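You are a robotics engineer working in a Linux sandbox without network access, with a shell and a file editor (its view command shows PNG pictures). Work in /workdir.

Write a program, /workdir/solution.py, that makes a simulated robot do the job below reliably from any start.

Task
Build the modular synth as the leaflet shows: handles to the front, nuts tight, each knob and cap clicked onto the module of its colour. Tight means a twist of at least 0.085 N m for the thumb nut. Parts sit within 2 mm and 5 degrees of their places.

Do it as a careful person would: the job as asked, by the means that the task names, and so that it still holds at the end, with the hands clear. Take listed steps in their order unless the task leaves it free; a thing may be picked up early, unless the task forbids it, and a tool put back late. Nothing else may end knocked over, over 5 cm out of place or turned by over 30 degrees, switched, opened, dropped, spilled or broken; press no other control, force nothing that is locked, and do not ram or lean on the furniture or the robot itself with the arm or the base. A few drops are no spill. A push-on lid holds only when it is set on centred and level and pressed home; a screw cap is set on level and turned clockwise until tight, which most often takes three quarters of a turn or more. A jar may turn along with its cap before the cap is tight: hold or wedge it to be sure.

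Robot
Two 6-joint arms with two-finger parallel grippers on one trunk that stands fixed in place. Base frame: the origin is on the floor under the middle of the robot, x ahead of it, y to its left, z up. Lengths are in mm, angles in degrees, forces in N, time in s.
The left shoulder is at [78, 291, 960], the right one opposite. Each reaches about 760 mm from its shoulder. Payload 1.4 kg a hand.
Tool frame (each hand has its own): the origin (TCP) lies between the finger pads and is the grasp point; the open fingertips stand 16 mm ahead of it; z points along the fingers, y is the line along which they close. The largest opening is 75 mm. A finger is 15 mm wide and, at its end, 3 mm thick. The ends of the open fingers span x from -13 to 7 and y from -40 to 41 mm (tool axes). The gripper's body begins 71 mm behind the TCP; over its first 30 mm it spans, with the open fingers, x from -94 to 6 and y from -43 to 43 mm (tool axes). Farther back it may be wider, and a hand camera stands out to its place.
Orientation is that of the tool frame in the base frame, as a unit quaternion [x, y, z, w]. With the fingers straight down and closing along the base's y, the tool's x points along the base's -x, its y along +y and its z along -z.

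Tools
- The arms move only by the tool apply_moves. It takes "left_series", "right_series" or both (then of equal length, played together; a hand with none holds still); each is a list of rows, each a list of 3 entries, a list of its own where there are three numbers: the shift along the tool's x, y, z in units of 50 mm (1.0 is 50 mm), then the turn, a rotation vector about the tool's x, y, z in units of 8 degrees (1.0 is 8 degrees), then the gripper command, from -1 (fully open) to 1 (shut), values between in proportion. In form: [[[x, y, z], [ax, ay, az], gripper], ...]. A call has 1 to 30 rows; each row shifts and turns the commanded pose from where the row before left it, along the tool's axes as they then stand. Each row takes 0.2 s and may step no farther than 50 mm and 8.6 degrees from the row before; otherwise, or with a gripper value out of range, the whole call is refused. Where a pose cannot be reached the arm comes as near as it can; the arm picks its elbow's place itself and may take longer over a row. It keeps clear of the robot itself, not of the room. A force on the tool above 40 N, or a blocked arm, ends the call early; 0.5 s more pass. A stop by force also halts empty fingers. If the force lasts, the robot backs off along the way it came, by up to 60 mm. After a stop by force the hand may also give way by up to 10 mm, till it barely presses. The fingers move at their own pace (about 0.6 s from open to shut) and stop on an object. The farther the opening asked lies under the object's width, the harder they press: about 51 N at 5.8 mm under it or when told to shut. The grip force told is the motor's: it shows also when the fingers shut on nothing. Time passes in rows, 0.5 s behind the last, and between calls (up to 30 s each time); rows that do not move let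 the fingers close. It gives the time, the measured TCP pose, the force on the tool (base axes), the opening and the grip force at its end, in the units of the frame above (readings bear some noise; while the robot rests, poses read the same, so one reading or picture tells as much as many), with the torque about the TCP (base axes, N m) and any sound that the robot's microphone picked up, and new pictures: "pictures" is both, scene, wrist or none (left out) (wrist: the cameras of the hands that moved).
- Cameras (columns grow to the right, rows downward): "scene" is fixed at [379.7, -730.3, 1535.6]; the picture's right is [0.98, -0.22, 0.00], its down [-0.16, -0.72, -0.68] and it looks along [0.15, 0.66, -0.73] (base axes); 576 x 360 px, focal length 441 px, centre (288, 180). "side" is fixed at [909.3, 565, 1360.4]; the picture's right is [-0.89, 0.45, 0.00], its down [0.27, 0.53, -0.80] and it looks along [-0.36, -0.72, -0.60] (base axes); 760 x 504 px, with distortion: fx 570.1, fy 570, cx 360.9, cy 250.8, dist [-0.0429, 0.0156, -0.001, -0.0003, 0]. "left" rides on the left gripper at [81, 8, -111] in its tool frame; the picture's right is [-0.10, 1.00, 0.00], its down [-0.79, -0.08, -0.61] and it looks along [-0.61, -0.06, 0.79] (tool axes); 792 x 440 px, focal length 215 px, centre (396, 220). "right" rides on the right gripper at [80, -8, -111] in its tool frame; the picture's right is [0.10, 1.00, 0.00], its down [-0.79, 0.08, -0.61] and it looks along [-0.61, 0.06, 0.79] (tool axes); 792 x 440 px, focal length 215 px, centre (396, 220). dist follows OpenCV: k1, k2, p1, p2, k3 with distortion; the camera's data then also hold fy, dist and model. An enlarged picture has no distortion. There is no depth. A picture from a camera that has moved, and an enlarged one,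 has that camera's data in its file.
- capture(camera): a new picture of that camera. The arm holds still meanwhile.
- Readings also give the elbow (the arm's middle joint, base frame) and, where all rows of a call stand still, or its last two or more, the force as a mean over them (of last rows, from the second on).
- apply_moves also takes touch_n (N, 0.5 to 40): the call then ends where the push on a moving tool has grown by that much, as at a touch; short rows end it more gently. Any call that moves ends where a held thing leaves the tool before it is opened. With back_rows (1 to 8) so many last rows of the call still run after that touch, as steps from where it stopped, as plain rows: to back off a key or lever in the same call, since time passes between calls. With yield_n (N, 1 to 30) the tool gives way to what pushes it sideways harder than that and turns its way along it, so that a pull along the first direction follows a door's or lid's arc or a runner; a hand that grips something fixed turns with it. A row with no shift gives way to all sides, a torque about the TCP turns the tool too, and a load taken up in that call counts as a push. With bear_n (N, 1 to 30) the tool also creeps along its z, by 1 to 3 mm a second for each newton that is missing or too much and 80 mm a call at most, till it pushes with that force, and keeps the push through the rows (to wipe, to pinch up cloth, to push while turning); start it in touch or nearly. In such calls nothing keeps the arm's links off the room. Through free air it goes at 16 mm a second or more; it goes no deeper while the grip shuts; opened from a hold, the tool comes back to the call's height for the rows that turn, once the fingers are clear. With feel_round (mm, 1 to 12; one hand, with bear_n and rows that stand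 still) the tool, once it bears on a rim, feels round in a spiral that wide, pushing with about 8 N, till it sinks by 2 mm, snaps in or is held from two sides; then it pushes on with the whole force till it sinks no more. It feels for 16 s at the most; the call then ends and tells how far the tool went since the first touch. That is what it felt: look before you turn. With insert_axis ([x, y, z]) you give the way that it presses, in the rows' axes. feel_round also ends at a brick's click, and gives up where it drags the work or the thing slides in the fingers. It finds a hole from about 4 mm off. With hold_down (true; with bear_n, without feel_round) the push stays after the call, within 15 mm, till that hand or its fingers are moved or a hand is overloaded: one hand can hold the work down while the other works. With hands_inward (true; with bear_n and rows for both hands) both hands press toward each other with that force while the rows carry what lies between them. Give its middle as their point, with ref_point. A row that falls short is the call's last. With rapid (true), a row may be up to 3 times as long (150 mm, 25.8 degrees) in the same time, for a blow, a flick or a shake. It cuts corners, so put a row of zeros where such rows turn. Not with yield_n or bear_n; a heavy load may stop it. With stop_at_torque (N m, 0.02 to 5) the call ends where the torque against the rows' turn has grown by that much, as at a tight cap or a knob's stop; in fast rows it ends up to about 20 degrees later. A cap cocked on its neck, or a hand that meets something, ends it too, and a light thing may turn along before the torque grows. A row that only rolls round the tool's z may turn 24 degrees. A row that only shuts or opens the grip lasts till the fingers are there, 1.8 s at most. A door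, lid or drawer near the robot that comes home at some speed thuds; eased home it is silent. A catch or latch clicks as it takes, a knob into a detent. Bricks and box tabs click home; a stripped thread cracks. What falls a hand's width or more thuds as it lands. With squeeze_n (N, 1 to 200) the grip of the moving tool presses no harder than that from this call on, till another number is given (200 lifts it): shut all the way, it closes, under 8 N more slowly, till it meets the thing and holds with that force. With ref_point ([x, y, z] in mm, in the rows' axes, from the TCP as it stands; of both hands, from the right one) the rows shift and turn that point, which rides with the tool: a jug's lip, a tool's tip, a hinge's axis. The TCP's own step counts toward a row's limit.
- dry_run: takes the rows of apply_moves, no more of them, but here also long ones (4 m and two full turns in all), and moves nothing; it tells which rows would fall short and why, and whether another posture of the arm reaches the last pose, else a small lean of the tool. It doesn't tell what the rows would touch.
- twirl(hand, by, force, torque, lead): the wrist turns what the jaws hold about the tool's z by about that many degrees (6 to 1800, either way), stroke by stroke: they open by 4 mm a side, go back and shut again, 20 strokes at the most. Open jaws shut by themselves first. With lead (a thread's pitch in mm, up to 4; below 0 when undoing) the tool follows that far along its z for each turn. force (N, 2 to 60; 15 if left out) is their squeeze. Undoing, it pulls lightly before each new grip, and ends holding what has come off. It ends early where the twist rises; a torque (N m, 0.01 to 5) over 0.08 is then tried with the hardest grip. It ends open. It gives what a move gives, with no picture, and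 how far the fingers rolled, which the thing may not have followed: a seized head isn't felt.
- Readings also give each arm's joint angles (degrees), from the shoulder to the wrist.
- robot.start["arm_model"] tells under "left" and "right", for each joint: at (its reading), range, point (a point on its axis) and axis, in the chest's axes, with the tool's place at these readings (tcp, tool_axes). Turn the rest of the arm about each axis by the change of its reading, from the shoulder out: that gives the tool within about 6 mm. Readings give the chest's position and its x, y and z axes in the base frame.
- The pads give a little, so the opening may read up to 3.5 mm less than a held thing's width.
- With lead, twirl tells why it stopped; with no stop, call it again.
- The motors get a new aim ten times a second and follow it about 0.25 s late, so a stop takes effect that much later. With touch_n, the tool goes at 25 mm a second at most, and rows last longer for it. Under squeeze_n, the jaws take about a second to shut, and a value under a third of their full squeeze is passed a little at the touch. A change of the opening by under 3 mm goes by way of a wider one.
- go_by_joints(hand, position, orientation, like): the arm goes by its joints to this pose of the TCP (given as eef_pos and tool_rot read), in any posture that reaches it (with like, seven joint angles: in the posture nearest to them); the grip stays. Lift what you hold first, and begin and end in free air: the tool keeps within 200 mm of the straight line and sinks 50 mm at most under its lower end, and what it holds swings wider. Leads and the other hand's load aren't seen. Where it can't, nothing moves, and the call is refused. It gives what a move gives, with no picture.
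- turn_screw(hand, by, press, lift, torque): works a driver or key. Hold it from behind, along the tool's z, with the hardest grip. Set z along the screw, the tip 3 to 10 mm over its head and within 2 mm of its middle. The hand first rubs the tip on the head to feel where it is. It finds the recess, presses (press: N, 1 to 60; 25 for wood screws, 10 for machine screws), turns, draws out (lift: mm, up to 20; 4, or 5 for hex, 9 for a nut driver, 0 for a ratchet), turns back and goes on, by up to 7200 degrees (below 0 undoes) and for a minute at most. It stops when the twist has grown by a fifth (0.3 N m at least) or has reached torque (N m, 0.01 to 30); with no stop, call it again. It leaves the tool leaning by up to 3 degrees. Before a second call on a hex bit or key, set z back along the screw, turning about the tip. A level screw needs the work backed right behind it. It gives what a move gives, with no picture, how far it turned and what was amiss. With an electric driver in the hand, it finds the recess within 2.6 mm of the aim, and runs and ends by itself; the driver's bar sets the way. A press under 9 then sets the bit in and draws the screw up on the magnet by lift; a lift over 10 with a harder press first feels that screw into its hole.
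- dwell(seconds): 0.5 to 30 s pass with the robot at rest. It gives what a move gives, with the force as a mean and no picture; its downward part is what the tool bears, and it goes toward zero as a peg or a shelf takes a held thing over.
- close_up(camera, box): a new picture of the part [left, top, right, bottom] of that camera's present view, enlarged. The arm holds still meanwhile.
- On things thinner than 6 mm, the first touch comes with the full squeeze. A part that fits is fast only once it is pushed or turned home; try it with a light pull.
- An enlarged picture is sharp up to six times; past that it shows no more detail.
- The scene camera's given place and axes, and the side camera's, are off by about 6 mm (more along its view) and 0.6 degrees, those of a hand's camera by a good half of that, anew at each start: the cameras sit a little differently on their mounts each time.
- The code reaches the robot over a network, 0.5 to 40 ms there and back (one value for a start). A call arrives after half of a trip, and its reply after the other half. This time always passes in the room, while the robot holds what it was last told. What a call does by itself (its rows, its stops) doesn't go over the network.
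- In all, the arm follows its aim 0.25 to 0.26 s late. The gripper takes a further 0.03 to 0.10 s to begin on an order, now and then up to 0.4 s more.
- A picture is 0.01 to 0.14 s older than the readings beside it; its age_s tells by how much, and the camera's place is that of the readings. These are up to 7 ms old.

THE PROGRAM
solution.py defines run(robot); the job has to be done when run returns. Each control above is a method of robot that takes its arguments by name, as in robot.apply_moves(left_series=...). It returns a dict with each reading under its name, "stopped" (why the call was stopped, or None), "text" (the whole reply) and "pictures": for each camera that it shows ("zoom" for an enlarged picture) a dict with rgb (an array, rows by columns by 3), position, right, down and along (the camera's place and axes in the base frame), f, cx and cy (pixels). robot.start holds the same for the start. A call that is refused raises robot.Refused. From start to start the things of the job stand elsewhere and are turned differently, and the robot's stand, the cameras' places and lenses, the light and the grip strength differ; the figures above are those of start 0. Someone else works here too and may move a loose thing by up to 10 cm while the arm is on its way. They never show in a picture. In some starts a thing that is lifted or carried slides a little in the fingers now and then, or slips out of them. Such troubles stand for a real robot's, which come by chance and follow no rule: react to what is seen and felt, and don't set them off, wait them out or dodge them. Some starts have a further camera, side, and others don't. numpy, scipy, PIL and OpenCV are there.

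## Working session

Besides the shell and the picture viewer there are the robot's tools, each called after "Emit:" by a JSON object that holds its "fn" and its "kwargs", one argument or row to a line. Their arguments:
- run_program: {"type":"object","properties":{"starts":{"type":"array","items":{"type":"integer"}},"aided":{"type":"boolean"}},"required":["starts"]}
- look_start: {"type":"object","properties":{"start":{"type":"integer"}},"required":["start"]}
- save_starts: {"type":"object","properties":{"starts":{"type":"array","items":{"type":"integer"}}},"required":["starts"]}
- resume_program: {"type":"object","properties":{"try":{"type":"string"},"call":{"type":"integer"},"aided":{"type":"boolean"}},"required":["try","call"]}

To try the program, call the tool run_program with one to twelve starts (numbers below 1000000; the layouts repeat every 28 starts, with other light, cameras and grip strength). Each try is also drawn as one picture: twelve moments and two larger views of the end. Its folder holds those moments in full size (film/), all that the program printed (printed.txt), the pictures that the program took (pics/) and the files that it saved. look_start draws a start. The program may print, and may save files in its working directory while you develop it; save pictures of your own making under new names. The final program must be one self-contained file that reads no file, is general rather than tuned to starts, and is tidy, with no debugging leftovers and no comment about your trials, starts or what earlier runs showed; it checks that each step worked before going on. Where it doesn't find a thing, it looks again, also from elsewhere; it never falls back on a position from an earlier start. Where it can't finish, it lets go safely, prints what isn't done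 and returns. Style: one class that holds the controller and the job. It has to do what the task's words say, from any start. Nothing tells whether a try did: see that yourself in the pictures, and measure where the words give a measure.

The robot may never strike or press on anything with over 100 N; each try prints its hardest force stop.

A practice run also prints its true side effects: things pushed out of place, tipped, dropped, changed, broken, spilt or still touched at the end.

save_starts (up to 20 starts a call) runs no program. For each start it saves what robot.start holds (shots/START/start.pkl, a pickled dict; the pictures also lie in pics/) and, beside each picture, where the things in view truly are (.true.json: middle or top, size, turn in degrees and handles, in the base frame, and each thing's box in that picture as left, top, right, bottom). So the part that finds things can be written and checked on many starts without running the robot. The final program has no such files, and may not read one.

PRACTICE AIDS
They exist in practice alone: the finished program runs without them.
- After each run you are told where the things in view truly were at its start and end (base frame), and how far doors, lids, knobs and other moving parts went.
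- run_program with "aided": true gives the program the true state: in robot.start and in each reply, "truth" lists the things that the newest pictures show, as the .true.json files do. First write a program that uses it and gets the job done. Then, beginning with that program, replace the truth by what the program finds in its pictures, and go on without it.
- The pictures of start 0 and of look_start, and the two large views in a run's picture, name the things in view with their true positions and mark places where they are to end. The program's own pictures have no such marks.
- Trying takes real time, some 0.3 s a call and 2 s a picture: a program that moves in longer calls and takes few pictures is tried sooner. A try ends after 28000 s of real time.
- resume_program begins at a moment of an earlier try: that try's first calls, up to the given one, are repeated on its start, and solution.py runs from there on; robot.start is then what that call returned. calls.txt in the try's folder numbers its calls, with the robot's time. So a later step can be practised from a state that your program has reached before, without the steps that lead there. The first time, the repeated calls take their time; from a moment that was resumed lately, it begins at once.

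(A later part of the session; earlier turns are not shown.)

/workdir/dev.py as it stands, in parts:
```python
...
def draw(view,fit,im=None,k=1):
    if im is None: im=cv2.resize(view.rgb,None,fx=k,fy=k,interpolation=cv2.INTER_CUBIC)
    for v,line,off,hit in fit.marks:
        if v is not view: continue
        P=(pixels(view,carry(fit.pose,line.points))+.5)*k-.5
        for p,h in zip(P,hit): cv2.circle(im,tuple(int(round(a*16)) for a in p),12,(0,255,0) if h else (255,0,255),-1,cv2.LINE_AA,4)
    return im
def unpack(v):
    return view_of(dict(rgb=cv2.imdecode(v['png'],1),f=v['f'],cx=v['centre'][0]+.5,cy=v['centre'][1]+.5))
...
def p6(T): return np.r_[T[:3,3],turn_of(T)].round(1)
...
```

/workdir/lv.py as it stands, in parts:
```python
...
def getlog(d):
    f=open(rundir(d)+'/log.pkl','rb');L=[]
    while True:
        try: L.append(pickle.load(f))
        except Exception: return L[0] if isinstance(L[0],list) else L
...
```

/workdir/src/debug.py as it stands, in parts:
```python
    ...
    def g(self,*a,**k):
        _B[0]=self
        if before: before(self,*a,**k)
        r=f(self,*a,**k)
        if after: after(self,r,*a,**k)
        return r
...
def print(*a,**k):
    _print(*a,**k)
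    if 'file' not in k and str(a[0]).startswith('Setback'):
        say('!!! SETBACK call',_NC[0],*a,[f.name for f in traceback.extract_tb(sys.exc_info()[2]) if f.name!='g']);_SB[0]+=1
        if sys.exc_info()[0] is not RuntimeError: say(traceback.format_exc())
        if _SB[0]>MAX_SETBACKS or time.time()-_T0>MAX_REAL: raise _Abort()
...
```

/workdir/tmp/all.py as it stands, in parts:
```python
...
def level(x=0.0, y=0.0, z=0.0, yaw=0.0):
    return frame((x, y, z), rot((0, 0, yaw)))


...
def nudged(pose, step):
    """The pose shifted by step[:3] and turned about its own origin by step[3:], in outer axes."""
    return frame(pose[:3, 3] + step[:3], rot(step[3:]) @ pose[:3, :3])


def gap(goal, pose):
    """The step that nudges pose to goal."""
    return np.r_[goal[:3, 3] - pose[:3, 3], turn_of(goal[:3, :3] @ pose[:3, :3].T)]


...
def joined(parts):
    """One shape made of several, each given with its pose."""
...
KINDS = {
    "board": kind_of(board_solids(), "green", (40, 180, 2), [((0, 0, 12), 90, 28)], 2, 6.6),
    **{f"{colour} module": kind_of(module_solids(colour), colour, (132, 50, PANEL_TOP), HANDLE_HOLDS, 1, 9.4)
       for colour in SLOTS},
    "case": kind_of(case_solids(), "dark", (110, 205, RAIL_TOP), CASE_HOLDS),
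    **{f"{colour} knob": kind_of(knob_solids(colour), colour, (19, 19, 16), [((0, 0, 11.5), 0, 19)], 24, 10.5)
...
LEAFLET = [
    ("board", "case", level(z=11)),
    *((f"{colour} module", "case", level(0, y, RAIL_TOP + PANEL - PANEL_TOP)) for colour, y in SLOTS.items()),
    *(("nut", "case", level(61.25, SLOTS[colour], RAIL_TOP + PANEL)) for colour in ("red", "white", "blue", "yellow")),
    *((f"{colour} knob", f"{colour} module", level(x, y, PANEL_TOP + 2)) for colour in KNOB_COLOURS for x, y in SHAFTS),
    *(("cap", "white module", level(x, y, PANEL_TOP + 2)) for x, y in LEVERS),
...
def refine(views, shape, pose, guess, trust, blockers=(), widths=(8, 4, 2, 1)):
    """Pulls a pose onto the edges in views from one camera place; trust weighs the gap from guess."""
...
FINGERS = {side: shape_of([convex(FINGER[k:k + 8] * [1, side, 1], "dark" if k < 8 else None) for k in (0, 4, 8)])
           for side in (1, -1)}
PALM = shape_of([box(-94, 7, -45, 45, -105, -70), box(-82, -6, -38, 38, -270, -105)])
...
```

```bash
cd /workdir; cat lg.sh; grep -v BAD runs/027_start7/*/o.txt runs/027_start7/o.txt 2>/dev/null | sed 's/^[^:]*://' | awk '$1>=297 && $1<=380' | cut -c1-170 | grep -v misfit | head -70
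```

```text
#!/bin/bash
# lg.sh RUN t0 t1 [width]
awk -v a=$2 -v b=$3 '$1>=a && $1<=b' runs/*${1/_/_start}/o.txt | grep -v "CHECKP\|  front\|chart" | sed 's/SURVEY.*MISSING/SURVEY MISSING/; s/   */ /g; s/\[ /[/g' | cut -c1-${4:-110}
297   #167 pic dropped
297 NOTE #167
297 !!! SETBACK call 391 Setback: INJECTED drop. ['_attempt', 'mount', '_insert1', 'insert', 'travel', 'cross', '_move1']
304   #168 wide left
304   #172 l blue module  sh 0.94 n 711 sur 0.4 d [ 0.2  0.9  0.4  0.2 -0.1  0.1]
304   #173 l yellow module  sh 0.88 n 585 sur 0.4 d [ 0.4 -0.5 -0.1 -0.1 -0.1 -0.5]
318   #217 wide left
318   #218 l case  sh 0.90 n 1624 sur 1.1 d [-0.6 -2.2  0.2 -0.   0.  -0.1]
318   #219 l yellow module  sh 0.85 n 469 sur 0.5 d [-0.2  0.2  0.8 -0.  -0.1 -0. ]
318   #220 l blue module  sh 0.96 n 551 sur 0.3 d [-0.3  0.2  0.2  0.1 -0.   0. ]
318   #221 l red knob  sh 0.97 n 140 sur 0.7 d [  3.4 -15.3  -0.   -0.3  -0.5  -0. ]
318   #222 l red knob  sh 0.97 n 95 sur 0.5 d [  3.3 -15.1  -0.7   0.   -0.1  -0. ]
318   #223 l red knob  sh 0.78 n 71 sur 2.3 d [  3.1 -14.7  -1.2   0.3  -0.1 107.9]
318   #233 l red knob  sh 0.71 n 38 sur 1.7 d [-4.8  6.6  0.4 -4.5  2.9  0. ]
334   #278 wide left
334   #279 l yellow module  sh 0.97 n 599 sur 0.8 d [-0.2 -1.3  0.6  0.2  0.  -0.1]
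334   #280 l blue module  sh 0.94 n 517 sur 1.3 d [-0.8  1.1 -1.5  0.3 -0.  -0.2]
334   #284 l red knob  sh 0.78 n 87 sur 2.1 d [-0.7  8.3 -2.1  6.   2.1  0. ]
334   #287 chart
334 SURVEY [('case', 407, 60, 0), ('blue module', 502, -189, 5), ('yellow module', 597, 272, 0), ('nut', 420, 406, 0), ('nut', 423, 293, 0), ('nut', 319, 216, 0), ('nut',
334 CHECKPOINT call 461 real 670
334 === MOUNT red knob [26.  0.]
334 PLAN red knob [431. -41.] 0.3 left [431. -42. 812.] h-45 l11 rest None
340   #291 l case  sh 0.88 n 3263 sur 0.9 d [0.3 2.8 0.3 0.1 0.4 0.5]
340 !!! SETBACK call 471 Setback: the red knob is not seen where it was expected. ['_attempt', 'mount', 'fetch', 'pick', 'grasp', 'straddle', 'track']
361   #294 wide right
361   #295 r case  sh 0.87 n 4528 sur 1.8 d [ 0.3 -2.7 -0.5  0.1  0.2 -0.5]
361   #296 r blue module  sh 0.84 n 478 sur 1.8 d [ 1.5 -0.4  0.9  0.1 -0.3  0.1]
361   #297 r yellow module  sh 0.95 n 586 sur 0.7 d [ 0.3  0.1  0.5  0.  -0.1 -0.2]
361   #321 r red knob  sh 0.79 n 123 sur 1.7 d [ -2.4 -10.1  -0.1   2.    0.7 -82.9]
361   #322 chart
361 SURVEY [('case', 407, 59, 0), ('blue module', 502, -190, 5), ('yellow module', 597, 272, -1), ('nut', 420, 406, 0), ('nut', 423, 293, 0), ('nut', 319, 216, 0), ('nut'
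361 CHECKPOINT call 502 real 735
361 === MOUNT red knob [26.  0.]
361 PLAN red knob [432. 148.] 0.0 left [431. 148. 813.] h-38 l12 rest None
378   #326 l case  sh 0.84 n 3961 sur 0.3 d [ 0.4  2.2 -0.5  0.1  0.1  0.1]
378 !!! SETBACK call 513 Setback: the red knob is not seen where it was expected. ['_attempt', 'mount', 'fetch', 'pick', 'grasp', 'straddle', 'track']
```

```bash
cd /workdir; ./lg.sh 027_7 453 538 | grep -v "BAD\|misfit" | grep "cap\|nut" ; python lv.py 027_7 4 0.5 167 217r 221 222 223 284 321 323 449 517 288 324
```

```text
470 #500 r cap sh 0.84 n 120 sur 2.9 d [3.4 3.1 -7.3 0.6 0.5 -0.1]
470 === MOUNT cap [24. 11.]
470 PLAN cap [347. 141.] inf left [350. 141. 807.] h-0 l-9 rest None
470 !!! SETBACK call 638 Setback: no hand can bring the cap to its seat. ['_attempt', 'mount', 'fetch', 'insis
491 === MOUNT cap [24. 11.]
491 PLAN cap [347. 141.] inf left [350. 141. 807.] h-0 l-9 rest None
491 !!! SETBACK call 650 Setback: no hand can bring the cap to its seat. ['_attempt', 'mount', 'fetch', 'insis
502 === MOUNT cap [24. 11.]
502 PLAN cap [347. 141.] inf left [350. 141. 807.] h-0 l-9 rest None
502 !!! SETBACK call 662 Setback: no hand can bring the cap to its seat. ['_attempt', 'mount', 'fetch', 'insis
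510 === MOUNT nut [61.25 76.3 ]
510 PLAN nut [420. 406.] 0.0 left [419. 406. 760.] h15 l12 rest None
510 PLAN nut [423. 293.] 0.0 left [422. 293. 760.] h0 l12 rest None
510 PLAN nut [319. 216.] 0.0 left [318. 216. 760.] h-15 l12 rest None
510 PLAN nut [425. -136.] 1.8 left [423. -135. 759.] h-30 l24 rest None
521 #513 l nut sh 0.96 n 167 sur 0.4 d [0.4 0.5 -0.6 0.3 0.1 -0. ]
522 #514 l nut sh 0.98 n 182 sur 0.8 d [-0.6 0.2 -0.1 0.2 0.2 -0. ]
524 #515 l nut sh 0.98 n 195 sur 0.6 d [-0.5 0.2 0.4 0.2 0.2 -0.1]
525 grasped nut l [421. 294. 759.] h0 l12 F [0.0, -0.8, 2.5] Tz 0.07 w 13.8 elb 116.0
526 #516 l nut sh 0.96 n 113 sur 0.4 d [0.2 0.5 0. 0.3 0.2 -0. ]
529 NOTE drop nut 1.0 [61.1 76. 85.2 0.1 0.2 -15.1]
538 #539 l nut sh 0.75 n 181 sur 1.5 d [-0.1 -5.4 -3.6 1.5 0.7 0. ]
538 #540 l nut sh 0.70 n 251 sur 0.7 d [-0.1 -5.2 -0.2 2.1 0.6 -0. ]
538 #541 l nut sh 0.69 n 180 sur 3.2 d [0.5 -5. -1.3 8.5 1.8 -76.5]
538 === MOUNT nut [61.25 76.3 ]
538 PLAN nut [380. -61.] 0.0 left [379. -61. 811.] h-45 l11 rest None
```

View /workdir/tmp/a.png

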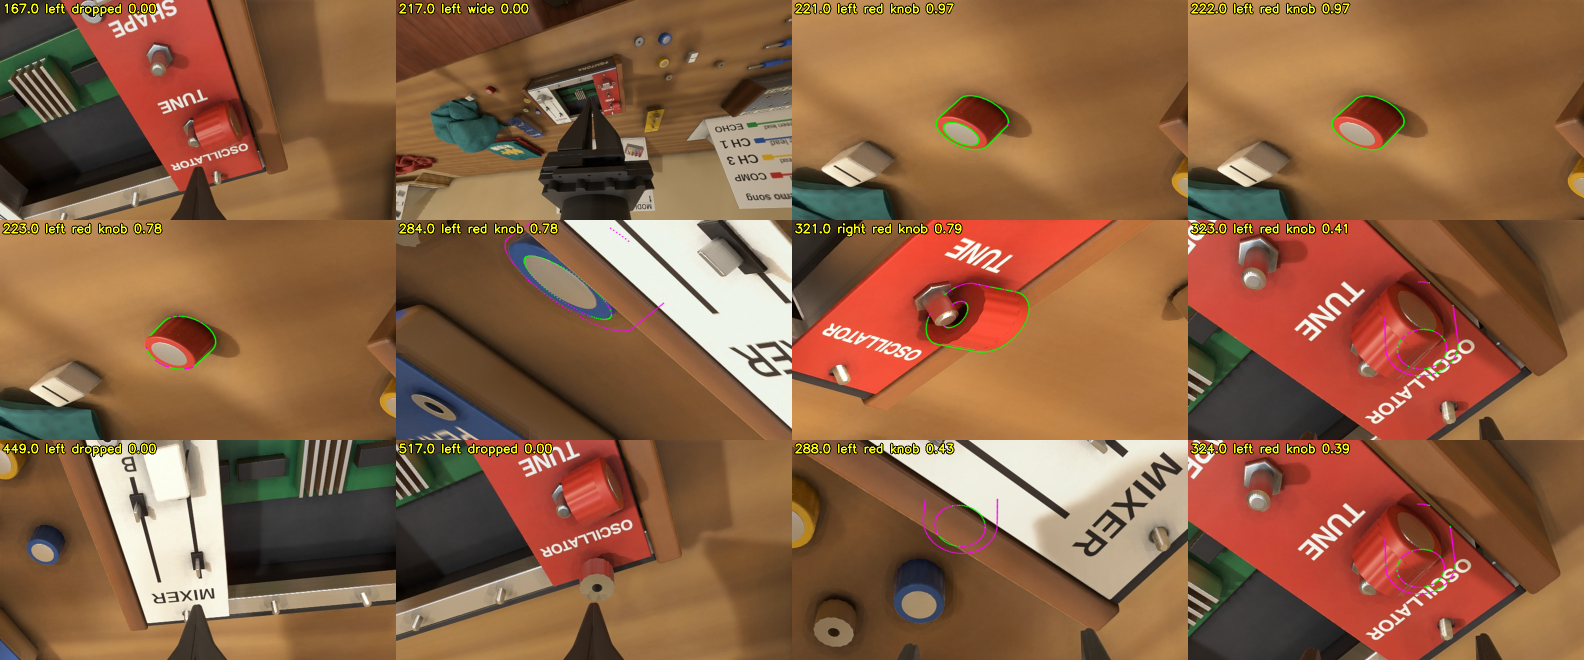

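```bash
cd /workdir; cat tmp/slips.py; python tmp/slips.py 2>&1 | cut -c1-200 | tail -30; grep -l "left the\|leaves\|slipped" runs/02*/o.txt; grep -h "STOPPED" runs/02*/o.txt | sed 's/[0-9.]\+/N/g' | cut -c1-140 | sort | uniq -c
```

```text
exec(open('dev.py').read())
import re
for r in sys.argv[1:]:
    L=getlog(r);prev=None;touched=False
    for l in open(rundir(r)+'/o.txt'):
        if 'grasped' in l: prev=None;touched=False
        if 'lowered' in l: touched=True
        m=re.search(r'#(\d+) [lr] ',l)
        if m and L[int(m[1])].get('held') and L[int(m[1])]['good']:
            e=L[int(m[1])];T=inv(e['tool'])@e['cam']
            if prev is not None:
                D=frame(-PAD)@T@e['pose']@inv(prev['pose'])@inv(T)@frame(PAD);d=p6(D)
                if norm(d[:3])>1 or norm(d[3:])>(2.5 if KINDS[e['name']].small else 1): print(r[4:],m[1],int(e['t']),e['name'],'contact' if touched else 'AIR',d,round(e['share'],2))
            prev=e;touched=False
runs/023_start32/o.txt
runs/023_start33/o.txt
runs/024_start34/o.txt
      3 N STOPPED stopped in row N (left hand): the force on the tool passed its limit at N N (the readings are from after the stop); the commanded 
      2 N STOPPED stopped in row N (left hand): the held thing left the tool; the commanded pose is now the measured one
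     15 N STOPPED stopped in row N (left hand): the torque grew by the amount asked; the commanded pose is now the measured one
      6 N STOPPED stopped in row N (right hand): the held thing left the tool; the commanded pose is now the measured one
     10 N STOPPED stopped in row N (right hand): the torque grew by the amount asked; the commanded pose is now the measured one
```

```bash
cd /workdir; ./lg.sh 027_12 287 372 | grep -v "misfit\|module sh 0.9. n [4-9].. " | head -50;  ./lg.sh 027_12 551 590 | grep "blue\|press"; ./lg.sh 027_12 628 646 | grep "yellow"
```

```text
287 #135 pic dropped
287 NOTE #135
287 !!! SETBACK call 304 Setback: INJECTED drop. ['_attempt', 'mount', '_insert1', 'insert', 'travel', 'cross'
295 #136 wide left
295 #137 l case sh 0.82 n 3978 sur 1.0 d [0.1 -0.1 -0.3 -0.2 -0.2 0. ]
295 #138 l yellow module sh 0.82 n 460 sur 2.2 d [1.2 -0.1 0.9 0. -0. -0.8]
295 #139 l white module sh 0.86 n 728 sur 1.0 d [0. 1.3 0.4 -0. 0.2 0.2]
295 #140 l red module BAD sh 0.71 n 200 sur 3.9 d [12. 5.8 2. -0.7 0.7 -1.5]
311 #141 wide right
311 #142 r case sh 0.78 n 2964 sur 3.4 d [0.8 -0.4 -1.3 -0.5 -0.7 -0.6]
311 #143 r yellow module sh 0.67 n 389 sur 2.0 d [-0.4 -0.4 0.1 0.4 0.3 -0.3]
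311 #144 r white module sh 0.89 n 728 sur 1.6 d [0.4 -0.6 -1.6 0.2 0.2 0.2]
311 #146 r red module BAD sh 0.31 n 188 sur 3.1 d [16.1 -7.2 4.1 0.8 -0.4 0.1]
311 #147 r red module BAD sh 0.29 n 148 sur 5.8 d [-2.9 -5.4 9.2 0.7 -0.4 0. ]
311 #148 r red module BAD sh 0.68 n 300 sur 0.3 d [-0.5 -0.3 0.8 0.2 0.2 0.1]
311 #149 r red module BAD sh 0.50 n 349 sur 3.2 d [0.4 -7.1 -2.3 4.8 2.3 -4.1]
311 SURVEY MISSING [] z 741.8
311 === MOUNT red module [0. 76.3]
311 PLAN red module [525. 50.] 7.7 left [471. 35. 794.] h-109 l-8 rest None
344 grasped red module l [476. 36. 795.] h-109 l-9 F [0.3, -0.8, 8.5] Tz 0.0 w 11.3 elb 48.0
344 in hand [3.9 2.4 1.4 0.7 -0.6 1.2]
351 #161 l case BAD sh 0.75 n 975 sur 5.5 d [0. -3.5 1.8 -1.9 0.2 0.1]
351 #162 l case sh 0.75 n 975 sur 4.5 d [0.2 -3.4 1.9 -1.8 0.1 0.1]
354 #164 l case BAD sh 0.73 n 932 sur 5.9 d [1. -0.9 1.6 -1.2 -0.1 0.4]
354 #165 l case sh 0.74 n 929 sur 3.7 d [0.6 -0.3 1.9 -1.1 0. 0.5]
356 #166 l case sh 0.73 n 918 sur 4.1 d [1. -1.1 1.6 -0.7 -0.2 -0. ]
357 #167 l case sh 0.74 n 940 sur 2.9 d [-0.2 -1. 0.7 -0.5 -0.1 -0.1]
359 #168 l case sh 0.67 n 808 sur 3.2 d [-0.9 -1.7 -2.4 -0.1 0.2 -0.1]
360 #169 l case sh 0.66 n 843 sur 3.8 d [1.5 -0.9 0.7 -0.3 -0.3 0.8]
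362 #170 l case sh 0.68 n 876 sur 1.4 d [0.2 -0.7 0.4 -0.2 -0.2 0.2]
366 lowered 4.5 [0.6 -1.8] l [416. -18. 821.] h-92 l41 F [-6.9, 5.4, 7.2] Tz 0.06 w 11.3 elb 97.0
366 #172 l case BAD sh 0.62 n 800 sur 5.4 d [1.7 -2.6 -3.7 0.4 0.3 -1. ]
366 #173 l case BAD sh 0.66 n 833 sur 5.5 d [1.1 0.1 -5.2 1.5 -0.4 0.7]
366 #174 l case sh 0.78 n 1032 sur 3.4 d [-2.4 2.1 -4.6 1.7 0.6 -1.5]
371 #176 l case BAD sh 0.63 n 803 sur 6.6 d [1.8 -2.2 3.5 -0.8 0. 1.2]
371 #177 l case sh 0.62 n 788 sur 3.6 d [2. -2.3 3.4 -0.8 -0. 1.3]
558 #270 r blue module BAD sh 0.35 n 189 sur 16.3 d [-1.3 -1.2 26.5 0.8 0.4 0.5]
558 #271 r blue module BAD sh 0.34 n 132 sur 8.7 d [-5.5 -2. 13.9 -0.2 -0.4 0.3]
558 #272 r blue module BAD sh 0.54 n 275 sur 15.6 d [-15.6 -0.3 25.2 0.5 0.7 0.4]
558 #273 r blue module BAD sh 0.43 n 191 sur 15.6 d [-0.9 -1.4 25.5 0.7 0.4 0.5]
558 #274 r blue module BAD sh 0.94 n 464 sur 16.8 d [1.8 -4.1 27.5 0. -0.1 0.3]
558 #275 r blue module BAD sh 0.58 n 258 sur 16.3 d [6.1 -4.2 26.7 0.6 -0.1 0.4]
558 #276 r blue module sh 0.93 n 441 sur 0.1 d [-0.1 -0. 0.1 -0.1 0. 0. ]
558 === MOUNT blue module [0. 25.43]
558 PLAN blue module [458. -78.] 0.1 right [410. -74. 816.] h-5 l10 rest None
567 #278 r blue module sh 0.93 n 444 sur 1.3 d [-0.7 1.4 -0.6 0.6 1.5 0.2]
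569 #279 r blue module sh 0.94 n 471 sur 1.0 d [-0.1 -0.4 -0.2 0.1 0.3 -0. ]
571 #280 r blue module sh 0.94 n 433 sur 1.2 d [0.4 -0.2 -0.1 0.1 0.3 -0. ]
573 press (7,) r [412. -73. 817.] h-5 l9 F [4.2, 3.3, 7.9] Tz -0.01 w 13.2 elb 86.0
578 #282 r blue module sh 0.94 n 553 sur 1.9 d [0.4 1.1 0.6 0.4 -0.1 -0.1]
578 !!! SETBACK call 706 Setback: the blue module is not home. ['_attempt', 'mount', 'insist']
586 === MOUNT blue module [0. 25.43]
586 PLAN blue module [458. -78.] 0.1 right [410. -74. 817.] h-5 l13 rest None
646 #304 r yellow module BAD sh 0.52 n 263 sur 6.5 d [-17.6 6.5 10.5 -0.5 0.2 4. ]
646 #305 r yellow module BAD sh 0.46 n 197 sur 6.1 d [2.1 4.3 10. -0.4 0.1 4. ]
646 #306 r yellow module BAD sh 0.62 n 286 sur 7.1 d [-2.3 3.2 11.5 -0.6 0.2 4. ]
646 #307 r yellow module BAD sh 0.46 n 230 sur 9.3 d [-6.3 4.2 15.4 -0.1 0. 4. ]
646 #308 r yellow module BAD sh 0.35 n 193 sur 4.8 d [-4.2 6.6 7.2 0. -0.5 3.9]
646 #309 r yellow module BAD sh 0.38 n 175 sur 5.9 d [-9.9 7.1 9.5 -0.5 0.2 4. ]
646 #310 r yellow module sh 0.98 n 469 sur 0.0 d [-0. -0. 0. -0. 0. -0.]
646 === MOUNT yellow module [0. -25.43]
646 PLAN yellow module [467. -141.] inf left [405. -138. 794.] h-3 l20 rest None
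646 !!! SETBACK call 780 Setback: no hand can bring the yellow module to its seat. ['_attempt', 'mount', 'fetc
```

```bash
cd /workdir; python lv.py 027_12 3 0.66 135 148 150 151 160 162 171 300 310; ./lg.sh 027_12 311 351 | grep "red module"; for r in 023_32 023_33 024_34; do python ov.py $r | grep -B1 "left the" | cut -c1-200; done;  python tmp/slips.py 022_28 022_3 022_30 023_29 023_32 023_33 024_34 024_35 024_39 025_36 025_37 025_38 027_7 027_11 027_12 | grep AIR
```

```text
311 #146 r red module BAD sh 0.31 n 188 sur 3.1 d [16.1 -7.2 4.1 0.8 -0.4 0.1]
311 #147 r red module BAD sh 0.29 n 148 sur 5.8 d [-2.9 -5.4 9.2 0.7 -0.4 0. ]
311 #148 r red module BAD sh 0.68 n 300 sur 0.3 d [-0.5 -0.3 0.8 0.2 0.2 0.1]
311 #149 r red module BAD sh 0.50 n 349 sur 3.2 d [0.4 -7.1 -2.3 4.8 2.3 -4.1]
311 #150 r red module sh 0.94 n 500 sur 0.3 d [-0.6 -0.3 0.7 0.2 0.3 0.2]
311 === MOUNT red module [0. 76.3]
311 PLAN red module [525. 50.] 7.7 left [471. 35. 794.] h-109 l-8 rest None
334 #152 l red module sh 0.90 n 689 sur 1.2 d [0.5 2.6 -1.6 -0. 0.1 -0.2]
336 #153 l red module sh 0.92 n 711 sur 0.8 d [-0.1 -0.7 -0.4 -0. -0. -0. ]
338 #154 l red module sh 0.91 n 708 sur 0.4 d [-0.1 0.2 0.3 0.1 0. -0. ]
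339 #155 l red module sh 0.92 n 690 sur 2.1 d [0.9 0.6 -1.3 -0.2 0.2 0.3]
340 #156 l red module sh 0.93 n 697 sur 2.2 d [0.1 -1.5 0.3 -0.2 -0.1 -0.1]
341 #157 l red module sh 0.92 n 692 sur 0.7 d [-0.2 0. -0.5 -0.1 0. -0. ]
342 #158 l red module sh 0.91 n 685 sur 1.0 d [0. -0.3 -1.1 -0.2 0.1 -0.1]
343 #159 l red module sh 0.92 n 691 sur 2.4 d [0.3 1.1 -1.5 -0.1 0.2 0.2]
344 grasped red module l [476. 36. 795.] h-109 l-9 F [0.3, -0.8, 8.5] Tz 0.0 w 11.3 elb 48.0
346 #160 l red module sh 0.94 n 649 sur 2.1 d [4. -1.5 -0.1 0.4 -0.4 -0.1]
351 #163 l red module sh 0.96 n 681 sur 0.3 d [0. -0.2 -0.1 -0.2 -0.1 0.1]
866 nut: <nut l h-30 l20 e114> v3.5e62[0.7 4.2] Sr11l12:xxx[0.3 4.4] 5[ 5[ 6[ 6[ 11[ 5[ 7[ 5[ 6[ 9[ 8[ 5[ 4[ 4[ 4[
  !!! 1036 c899 the right arm was stopped: the held thing left the tool [ mount tighten stroke move send insist]
--
1044 nut: Sr11l13:xxx[0.5 0.6] 8[ 5[ 11[ 11[ 12[ 11[ 9[ 10[ 12[ 11[ 14[ 14[ 12[
  !!! 1161 c967 the right arm was stopped: the held thing left the tool [ mount tighten stroke move send insist]
--
1168 nut: Sr11l13:xxx[0.4 0.5] 9[ 9[ 8[ 8[ 2[ 3[ 5[ 0[ -1[ 2[ 3[ 5[ 9[ 8[ 7[ 4[ 5[ 4[ 6[
  !!! 1325 c1049 the right arm was stopped: the held thing left the tool [ mount tighten stroke move send insist]
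1371 nut: <nut l h-45 l40 e117>x v2.5e55[0.6 3.9] Sr8l28:[0.3 4.5] 7[ 7[ 9[ 5[ 10[ 9[ 8[ 9[ 13[ 8[ 11[ 9[ 6[ 6[ 8[ 7[ 11[ 7[ 12[ 5[ 10[ 8[ 25[ 9[ 7[
  !!! 1621 c1234 the right arm was stopped: the held thing left the tool [ mount tighten stroke move send insist]
--
1628 nut: Sr8l24:[0.4 0.3]
  !!! 1644 c1255 the right arm was stopped: the held thing left the tool [ mount tighten stroke move send insist]
--
1651 nut: Sr8l24:[0.6 0.4] 5[ 6[ 6[ 5[ 12[ 4[ 8[ 9[
  !!! 1726 c1306 the right arm was stopped: the held thing left the tool [ mount tighten stroke move send insist]
178 red: <red l h30 l36 e41>
  !!! 197 c248 the left arm was stopped: the held thing left the tool [ mount insert travel cross move send insist]x
--
207 red: <red l h30 l32 e44>
  !!! 229 c276 the left arm was stopped: the held thing left the tool [ mount insert travel cross move send insist]x
28 141 256 blue module AIR [ 0.4 -0.   0.  -0.2  4.1 -0. ] 0.84
30 126 163 board AIR [ 1.7  0.1  7.8 -1.8  2.   0.3] 0.83
30 172 312 yellow module AIR [ -1.9  -0.   -3.4  -0.  -17.4   0.1] 0.95
30 206 404 yellow module AIR [-0.2 -0.  -1.6  0.7 18.7 -0.5] 0.88
29 180 303 yellow module AIR [-0.4 -0.1  0.2  0.  -4.4 -0.2] 0.9
29 229 434 white module AIR [ 0.1  0.  -0.2  0.1 -1.3  0.2] 0.71
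32 117 185 board AIR [ 0.4  0.  -0.2  0.  -1.   0.1] 0.85
32 299 813 cap AIR [ 1.2 -0.  -1.6 -0.   0.2  0.1] 0.98
33 113 169 board AIR [ 0.9 -0.   4.7  0.4  1.2 -0.6] 0.83
33 334 1037 cap AIR [ 1.3 -0.2 -1.8 -0.1 -0.2 -0.4] 0.98
34 493 1556 cap AIR [ 1.3  0.2 -1.7  0.7  0.1  0.5] 0.98
39 170 258 blue module AIR [ 0.6  0.1 -0.2  0.3  4.9 -0.4] 0.93
37 107 115 board AIR [ 0.9  0.1  5.5  0.6  0.5 -0.1] 0.87
12 341 737 white module AIR [-0.1  0.  -0.1 -1.9  0.   0. ] 0.96
12 348 755 white module AIR [ 0.1 -0.1 -1.4  0.7  1.7  0.1] 0.96
12 360 787 white module AIR [-0.   0.1 -0.1 -1.3 -0.   0.1] 0.94
12 364 802 white module AIR [-0.  -0.1 -2.   0.5  1.3  0. ] 0.87
12 379 837 white module AIR [-0.1  0.  -0.  -1.4  0.3  0.1] 0.95
12 387 854 white module AIR [ 0.3 -0.   1.4  1.2  3.9 -0.3] 0.94
```

View /workdir/tmp/a.png

```text
The path /workdir/tmp/a.png does not exist. Please provide a valid path.
```

```bash
cd /workdir; python lv.py 027_12 3 0.66 135 150 160 162 162.1 162.2 171 300 310
```

```text
(no output)
```

View /workdir/tmp/a.png

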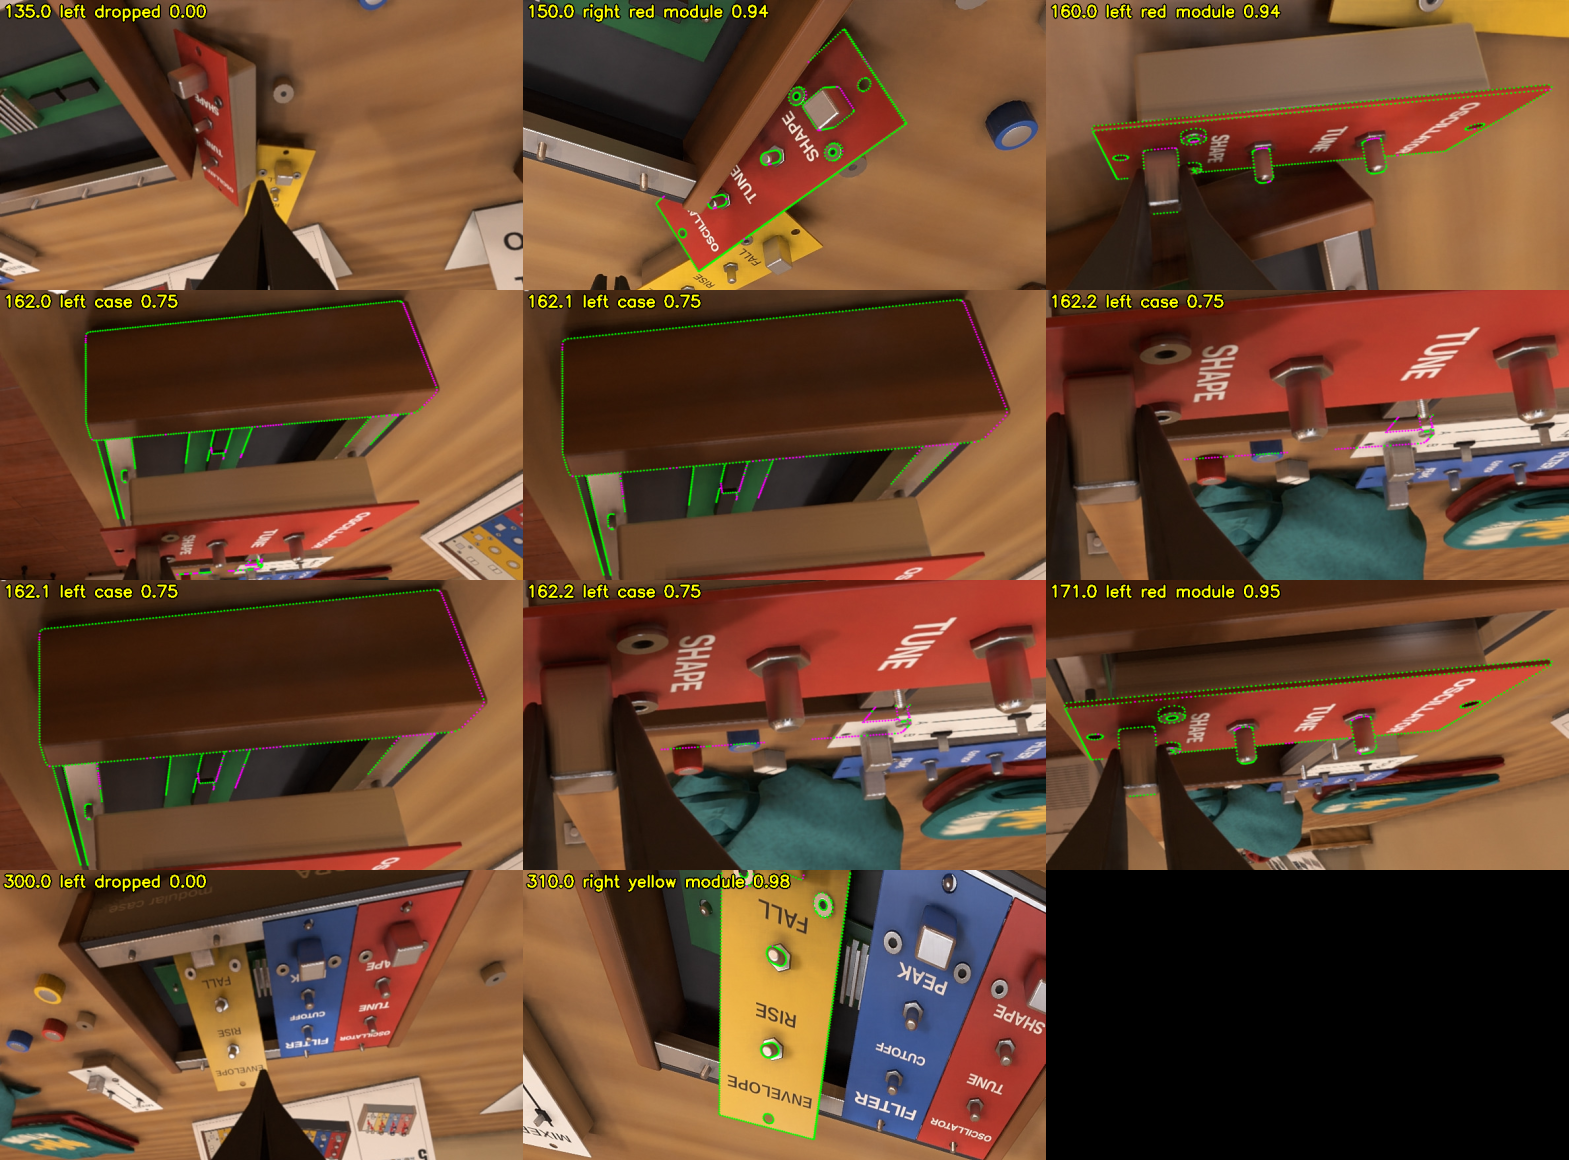

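```bash
cd /workdir; cat > tmp/r1.py <<'EOF'
exec(open('dev.py').read())
L=getlog('027_12')
ims=[]
for i in (161,164,166,170):
    e=L[i];views=[unpack(v) for v in e['views']]
    case=e['cam']@e['guess']
    board=[P for n,P in e['others'] if n=='board'][0]
    print('board local',p6(inv(case)@board))
    shape=joined([(KINDS['case'].shape,np.eye(4)),(KINDS['board'].shape,inv(case)@board)])
    B=inv(e['cam']);T=B@e['tool']
    bl=[(PALM,T,.8)]+[(FINGERS[s],T@level(y=s*e['width']/2),.8) for s in (1,-1)]+[(KINDS[n].shape,B@P,2.5) for n,P in e['others'] if n=='red module']
    rng=np.random.default_rng(0);res=[]
    for k in range(25):
        st=nudged(e['guess'],rng.normal(0,1,6)*[2,2,2,.5,.5,.5]*(k>0))
        f=refine(views,shape,st,e['guess'],inv(e['S'])/10,bl,(8,5,3,1.5,1))
        res.append((f.share,f.seen,gap(e['cam']@f.pose,case).round(1),f))
    print(i,'orig',round(e['share'],2),gap(e['cam']@e['pose'],case).round(1),'from guess',res[0][:3])
    res.sort(key=lambda r:-r[0])
    for r in res[:3]: print('   ',round(r[0],2),round(r[1]),r[2])
    if i==161: ims=[draw(v,res[0][3]) for v in views[1:]]
cv2.imwrite('tmp/a.png',np.hstack(ims)[...,::-1])
EOF
python tmp/r1.py
```

```text
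board local [ 0.4 -1.2 10.4  0.4  0.2 -0. ]
161 orig 0.75 [ 0.  -3.5  1.8 -1.9  0.2  0.1] from guess (np.float64(0.8440173518303156), np.float64(1055.9125701317182), array([ 0.1, -1.2, -0.6, -0.2,  0.3,  0.1]))
    0.88 1106 [-0.1 -1.1 -0.6 -0.2  0.3 -0. ]
    0.85 1061 [ 0.1 -1.2 -0.6 -0.2  0.3  0.1]
    0.85 1061 [ 0.1 -1.2 -0.6 -0.2  0.3  0.1]
board local [ 0.4 -1.2 10.4  0.4  0.2 -0. ]
164 orig 0.73 [ 1.  -0.9  1.6 -1.2 -0.1  0.4] from guess (np.float64(0.7144405611810268), np.float64(906.9244135224307), array([ 1.2, -1.1,  1.1, -1.1, -0.3,  0.6]))
    0.74 942 [ 1.1 -0.9  1.6 -1.3 -0.2  0.5]
    0.74 942 [ 1.  -0.9  2.  -1.4 -0.1  0.4]
    0.74 942 [ 1.1 -0.9  2.1 -1.5 -0.2  0.5]
board local [ 0.4 -1.2 10.4  0.4  0.2 -0. ]
166 orig 0.73 [ 1.  -1.1  1.6 -0.7 -0.2 -0. ] from guess (np.float64(0.7255928023106232), np.float64(907.4388844802303), array([ 1.2, -1.2,  0.9, -0.5, -0.3,  0.2]))
    0.74 925 [ 1.2 -1.2  1.3 -0.6 -0.3  0.1]
    0.74 926 [ 1.2 -1.2  1.3 -0.6 -0.3  0.1]
    0.74 912 [ 0.4 -1.4  0.7 -0.5 -0.  -0.2]
board local [ 0.4 -1.2 10.4  0.4  0.2 -0. ]
170 orig 0.68 [ 0.2 -0.7  0.4 -0.2 -0.2  0.2] from guess (np.float64(0.6694367833217936), np.float64(859.559176335103), array([ 0.7, -0.8,  0.3, -0.2, -0.4,  0.5]))
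    0.71 902 [ 0.1  0.8 -3.1  1.6 -0.1  0.2]
    0.69 884 [ 0.1 -0.7  0.4 -0.2 -0.1  0.1]
    0.68 881 [ 0.1 -0.7  0.4 -0.2 -0.1  0.1]
```

View /workdir/tmp/a.png

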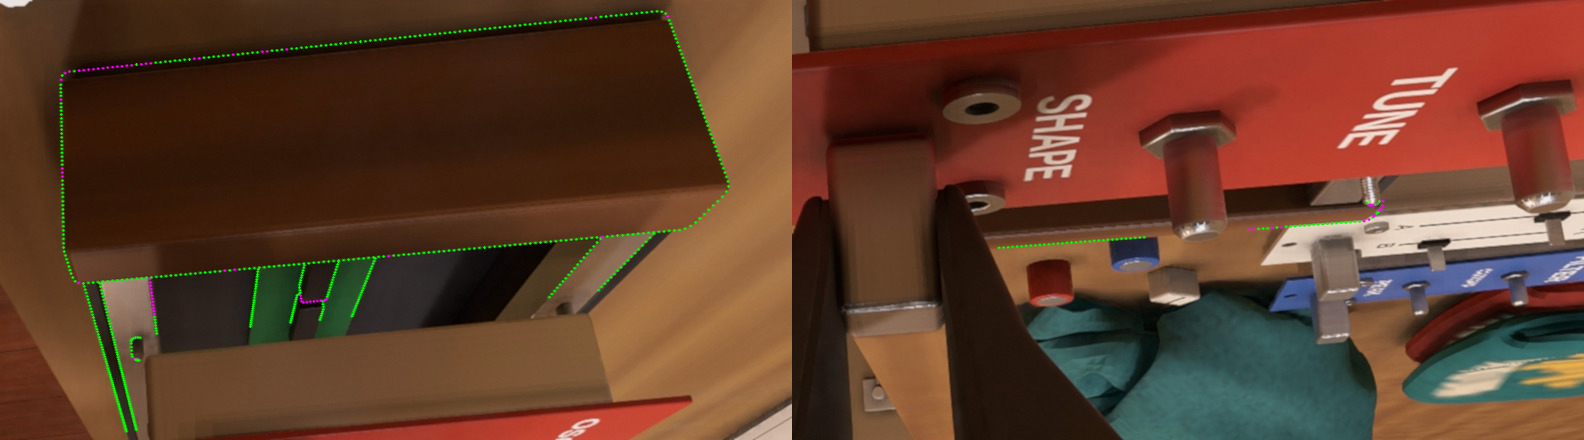

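```bash
cd /workdir; cat >> dev.py <<'EOF'
def scene_of(e):
    P=e['cam']@e['guess'];B=inv(e['cam']);T=B@e['tool'];parts=[];bl=[(PALM,T,.8)]+[(FINGERS[s],T@level(y=s*e['width']/2),.8) for s in (1,-1)]
    for n,Q in e['others']:
        seats=[s for nn,h,s in LEAFLET if nn==n and h=='case']
        loc=inv(P)@Q;K=KINDS[n]
        held=min(norm((Q@g.pose)[:3,3]-e['tool'][:3,3]) for g in K.grips)<9 and e['width']<K.grips[0].width+2
        if e['name']=='case' and not K.small and seats and norm(loc[:3,3]-seats[0][:3,3])<3: parts.append((K.shape,loc))
        elif norm(Q[:3,3]-P[:3,3])<60+K.shape.size+KINDS[e['name']].shape.size: bl.append((K.shape,B@Q,2.5 if held else -.3))
    return joined([(KINDS[e['name']].shape,np.eye(4))]+parts),bl
EOF
cat > tmp/r2.py <<'EOF'
exec(open('dev.py').read())
n=0;surs={}
for r in sys.argv[1:]:
    L=getlog(r)
    for i,e in enumerate(L):
        if e['name'] in KINDS and e.get('good'):
            st=gap(e['pose'],e['guess']);sur=np.sqrt(st@inv(e['S'])@st);surs.setdefault(e['name'].split()[-1],[]).append((sur,e['share']))
            if KINDS[e['name']].small or (sur<2.8 and e['share']>0.78): continue
            shape,bl=scene_of(e);views=[unpack(v) for v in e['views']]
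            a=refine(views,shape,e['pose'],e['guess'],inv(e['S']),bl,(1.5,1))
            t=time.process_time();b=refine(views,shape,e['guess'],e['guess'],inv(e['S']),bl,(8,5,3,1.5,1));t=time.process_time()-t
            d=gap(e['cam']@b.pose,e['cam']@a.pose);sb=gap(b.pose,e['guess']);n+=1
            if norm(d[:3])>1 or norm(d[3:])>.5: print(r,i,e['name'],f'sh {a.share:.2f} n {a.seen:.0f} sur {sur:.1f} | {b.share:.2f} sur {np.sqrt(sb@inv(e["S"])@sb):.1f}',d.round(1),f'{t:.2f}s')
print(n)
for k,v in surs.items(): v=np.array(v);print(k,len(v),np.percentile(v[:,0],[50,90,97,99,100]),np.percentile(v[:,1],[0,1,3,10,50]))
EOF
python tmp/r2.py 023_29 023_32 024_34 024_39 025_36 027_7 027_11 027_12
```

```text
023_29 232 white module sh 0.66 n 256 sur 1.8 | 0.96 sur 1.5 [-1.6 -0.4  0.2  0.1 -0.3 -0. ] 0.04s
023_29 245 case sh 0.72 n 4970 sur 2.4 | 0.74 sur 2.1 [ 1.1 -0.3 -0.5 -0.1 -0.4  0.5] 1.43s
023_29 405 white module sh 0.61 n 492 sur 2.9 | 0.73 sur 3.2 [ 0.   0.1  0.2 -0.3 -0.2  0.5] 0.06s
023_29 514 blue module sh 0.84 n 1294 sur 4.9 | 0.89 sur 2.7 [-0.2  0.9 -0.4  1.7  0.5 -0.1] 0.12s
023_29 519 blue module sh 0.88 n 1042 sur 3.1 | 0.85 sur 3.9 [ 0.4  1.4  0.5  2.  -0.9  0.5] 0.13s
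023_29 534 blue module sh 0.75 n 1074 sur 5.0 | 0.95 sur 1.7 [-0.2  0.5 -0.6  2.2  0.6 -0.4] 0.13s
023_29 536 blue module sh 0.79 n 427 sur 3.1 | 0.94 sur 1.6 [ 0.1 -0.4 -0.5  1.   0.2  0. ] 0.06s
023_32 110 case sh 0.58 n 2016 sur 3.4 | 0.91 sur 11.4 [-3.3 -0.6 -2.8  0.1  2.9 -0.4] 0.31s
024_34 40 case sh 0.90 n 1004 sur 2.8 | 0.52 sur 4.8 [ -4.4 -13.7   1.   -0.4   0.5  -0.3] 0.12s
027_11 125 case sh 0.86 n 1823 sur 4.2 | 0.60 sur 3.0 [ 1.   0.8  2.8  0.5 -1.4  0.2] 0.24s
027_12 162 case sh 0.76 n 985 sur 4.5 | 0.80 sur 0.8 [ 0.1  2.2 -2.2  1.6  0.1  0. ] 0.23s
027_12 165 case sh 0.74 n 924 sur 3.7 | 0.70 sur 2.7 [ 0.5 -0.1 -0.9  0.4 -0.3  0.3] 0.26s
027_12 168 case sh 0.67 n 804 sur 3.2 | 0.66 sur 3.9 [ 2.2  0.7  0.5 -0.  -0.4  1. ] 0.54s
027_12 174 case sh 0.80 n 1068 sur 3.4 | 0.63 sur 1.3 [ 2.3 -3.   3.7 -2.3 -0.6  1.4] 0.66s
027_12 177 case sh 0.62 n 779 sur 3.6 | 0.70 sur 3.2 [ 0.   0.9 -3.2  1.6 -0.   0. ] 0.54s
027_12 184 case sh 0.65 n 841 sur 1.7 | 0.66 sur 2.9 [-1.2  0.7  0.   0.2  0.4 -0.7] 0.54s
027_12 187 case sh 0.65 n 834 sur 3.2 | 0.58 sur 2.6 [ 1.  -1.2  2.2 -1.2 -0.4  0.5] 0.64s
027_12 189 case sh 0.68 n 871 sur 2.7 | 0.66 sur 6.1 [-0.1 -1.6 -2.1  0.8 -1.1 -0.1] 0.53s
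027_12 191 case sh 0.76 n 968 sur 4.5 | 0.83 sur 6.4 [ 0.1  4.2  1.5  0.5  0.5 -0.5] 0.54s
027_12 195 case sh 0.76 n 999 sur 3.6 | 0.82 sur 5.4 [ 0.2  4.5  1.4  0.4  0.5 -0.6] 0.61s
027_12 202 case sh 0.76 n 999 sur 3.1 | 0.83 sur 5.7 [ 0.2  4.4  1.4  0.4  0.5 -0.6] 0.59s
027_12 204 case sh 0.67 n 699 sur 2.6 | 0.63 sur 6.8 [ 1.7  1.4 -0.4  1.1 -0.8  0.5] 0.49s
027_12 208 case sh 0.76 n 990 sur 2.7 | 0.82 sur 5.1 [ 0.3  4.5  1.5  0.4  0.5 -0.7] 0.66s
027_12 214 case sh 0.77 n 1001 sur 3.7 | 0.83 sur 5.4 [ 0.2  4.5  1.5  0.4  0.5 -0.7] 0.58s
027_12 220 case sh 0.77 n 1006 sur 3.4 | 0.82 sur 5.5 [ 0.3  4.4  1.5  0.4  0.5 -0.7] 0.57s
027_12 224 case sh 0.67 n 852 sur 2.4 | 0.80 sur 1.8 [-0.7  1.4 -3.   1.6  0.1 -0.5] 0.50s
027_12 226 case sh 0.61 n 803 sur 3.2 | 0.54 sur 3.7 [-0.2  0.5 -0.   0.7 -0.5 -0.5] 0.65s
027_12 467 case sh 0.63 n 2149 sur 1.7 | 0.59 sur 5.0 [-0.1  0.7 -1.   0.1  1.1  0.7] 0.40s
027_12 495 case sh 0.73 n 2662 sur 1.3 | 0.64 sur 2.6 [-0.5  0.4 -0.8  0.1  0.8  0.3] 0.44s
158
nut 820 [0.65 1.73 2.84 4.08 4.65] [0.66 0.71 0.75 0.8  0.96]
module 596 [0.97 2.08 2.84 3.7  4.98] [0.67 0.75 0.8  0.84 0.94]
board 147 [1.   1.97 2.41 2.64 3.03] [0.73 0.75 0.78 0.81 0.88]
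case 573 [1.38 2.69 3.73 4.43 4.94] [0.61 0.64 0.68 0.75 0.85]
cap 113 [1.07 2.13 4.36 4.47 4.49] [0.7  0.7  0.71 0.75 0.97]
knob 297 [0.63 1.77 2.39 2.86 4.04] [0.67 0.69 0.74 0.83 0.96]
```

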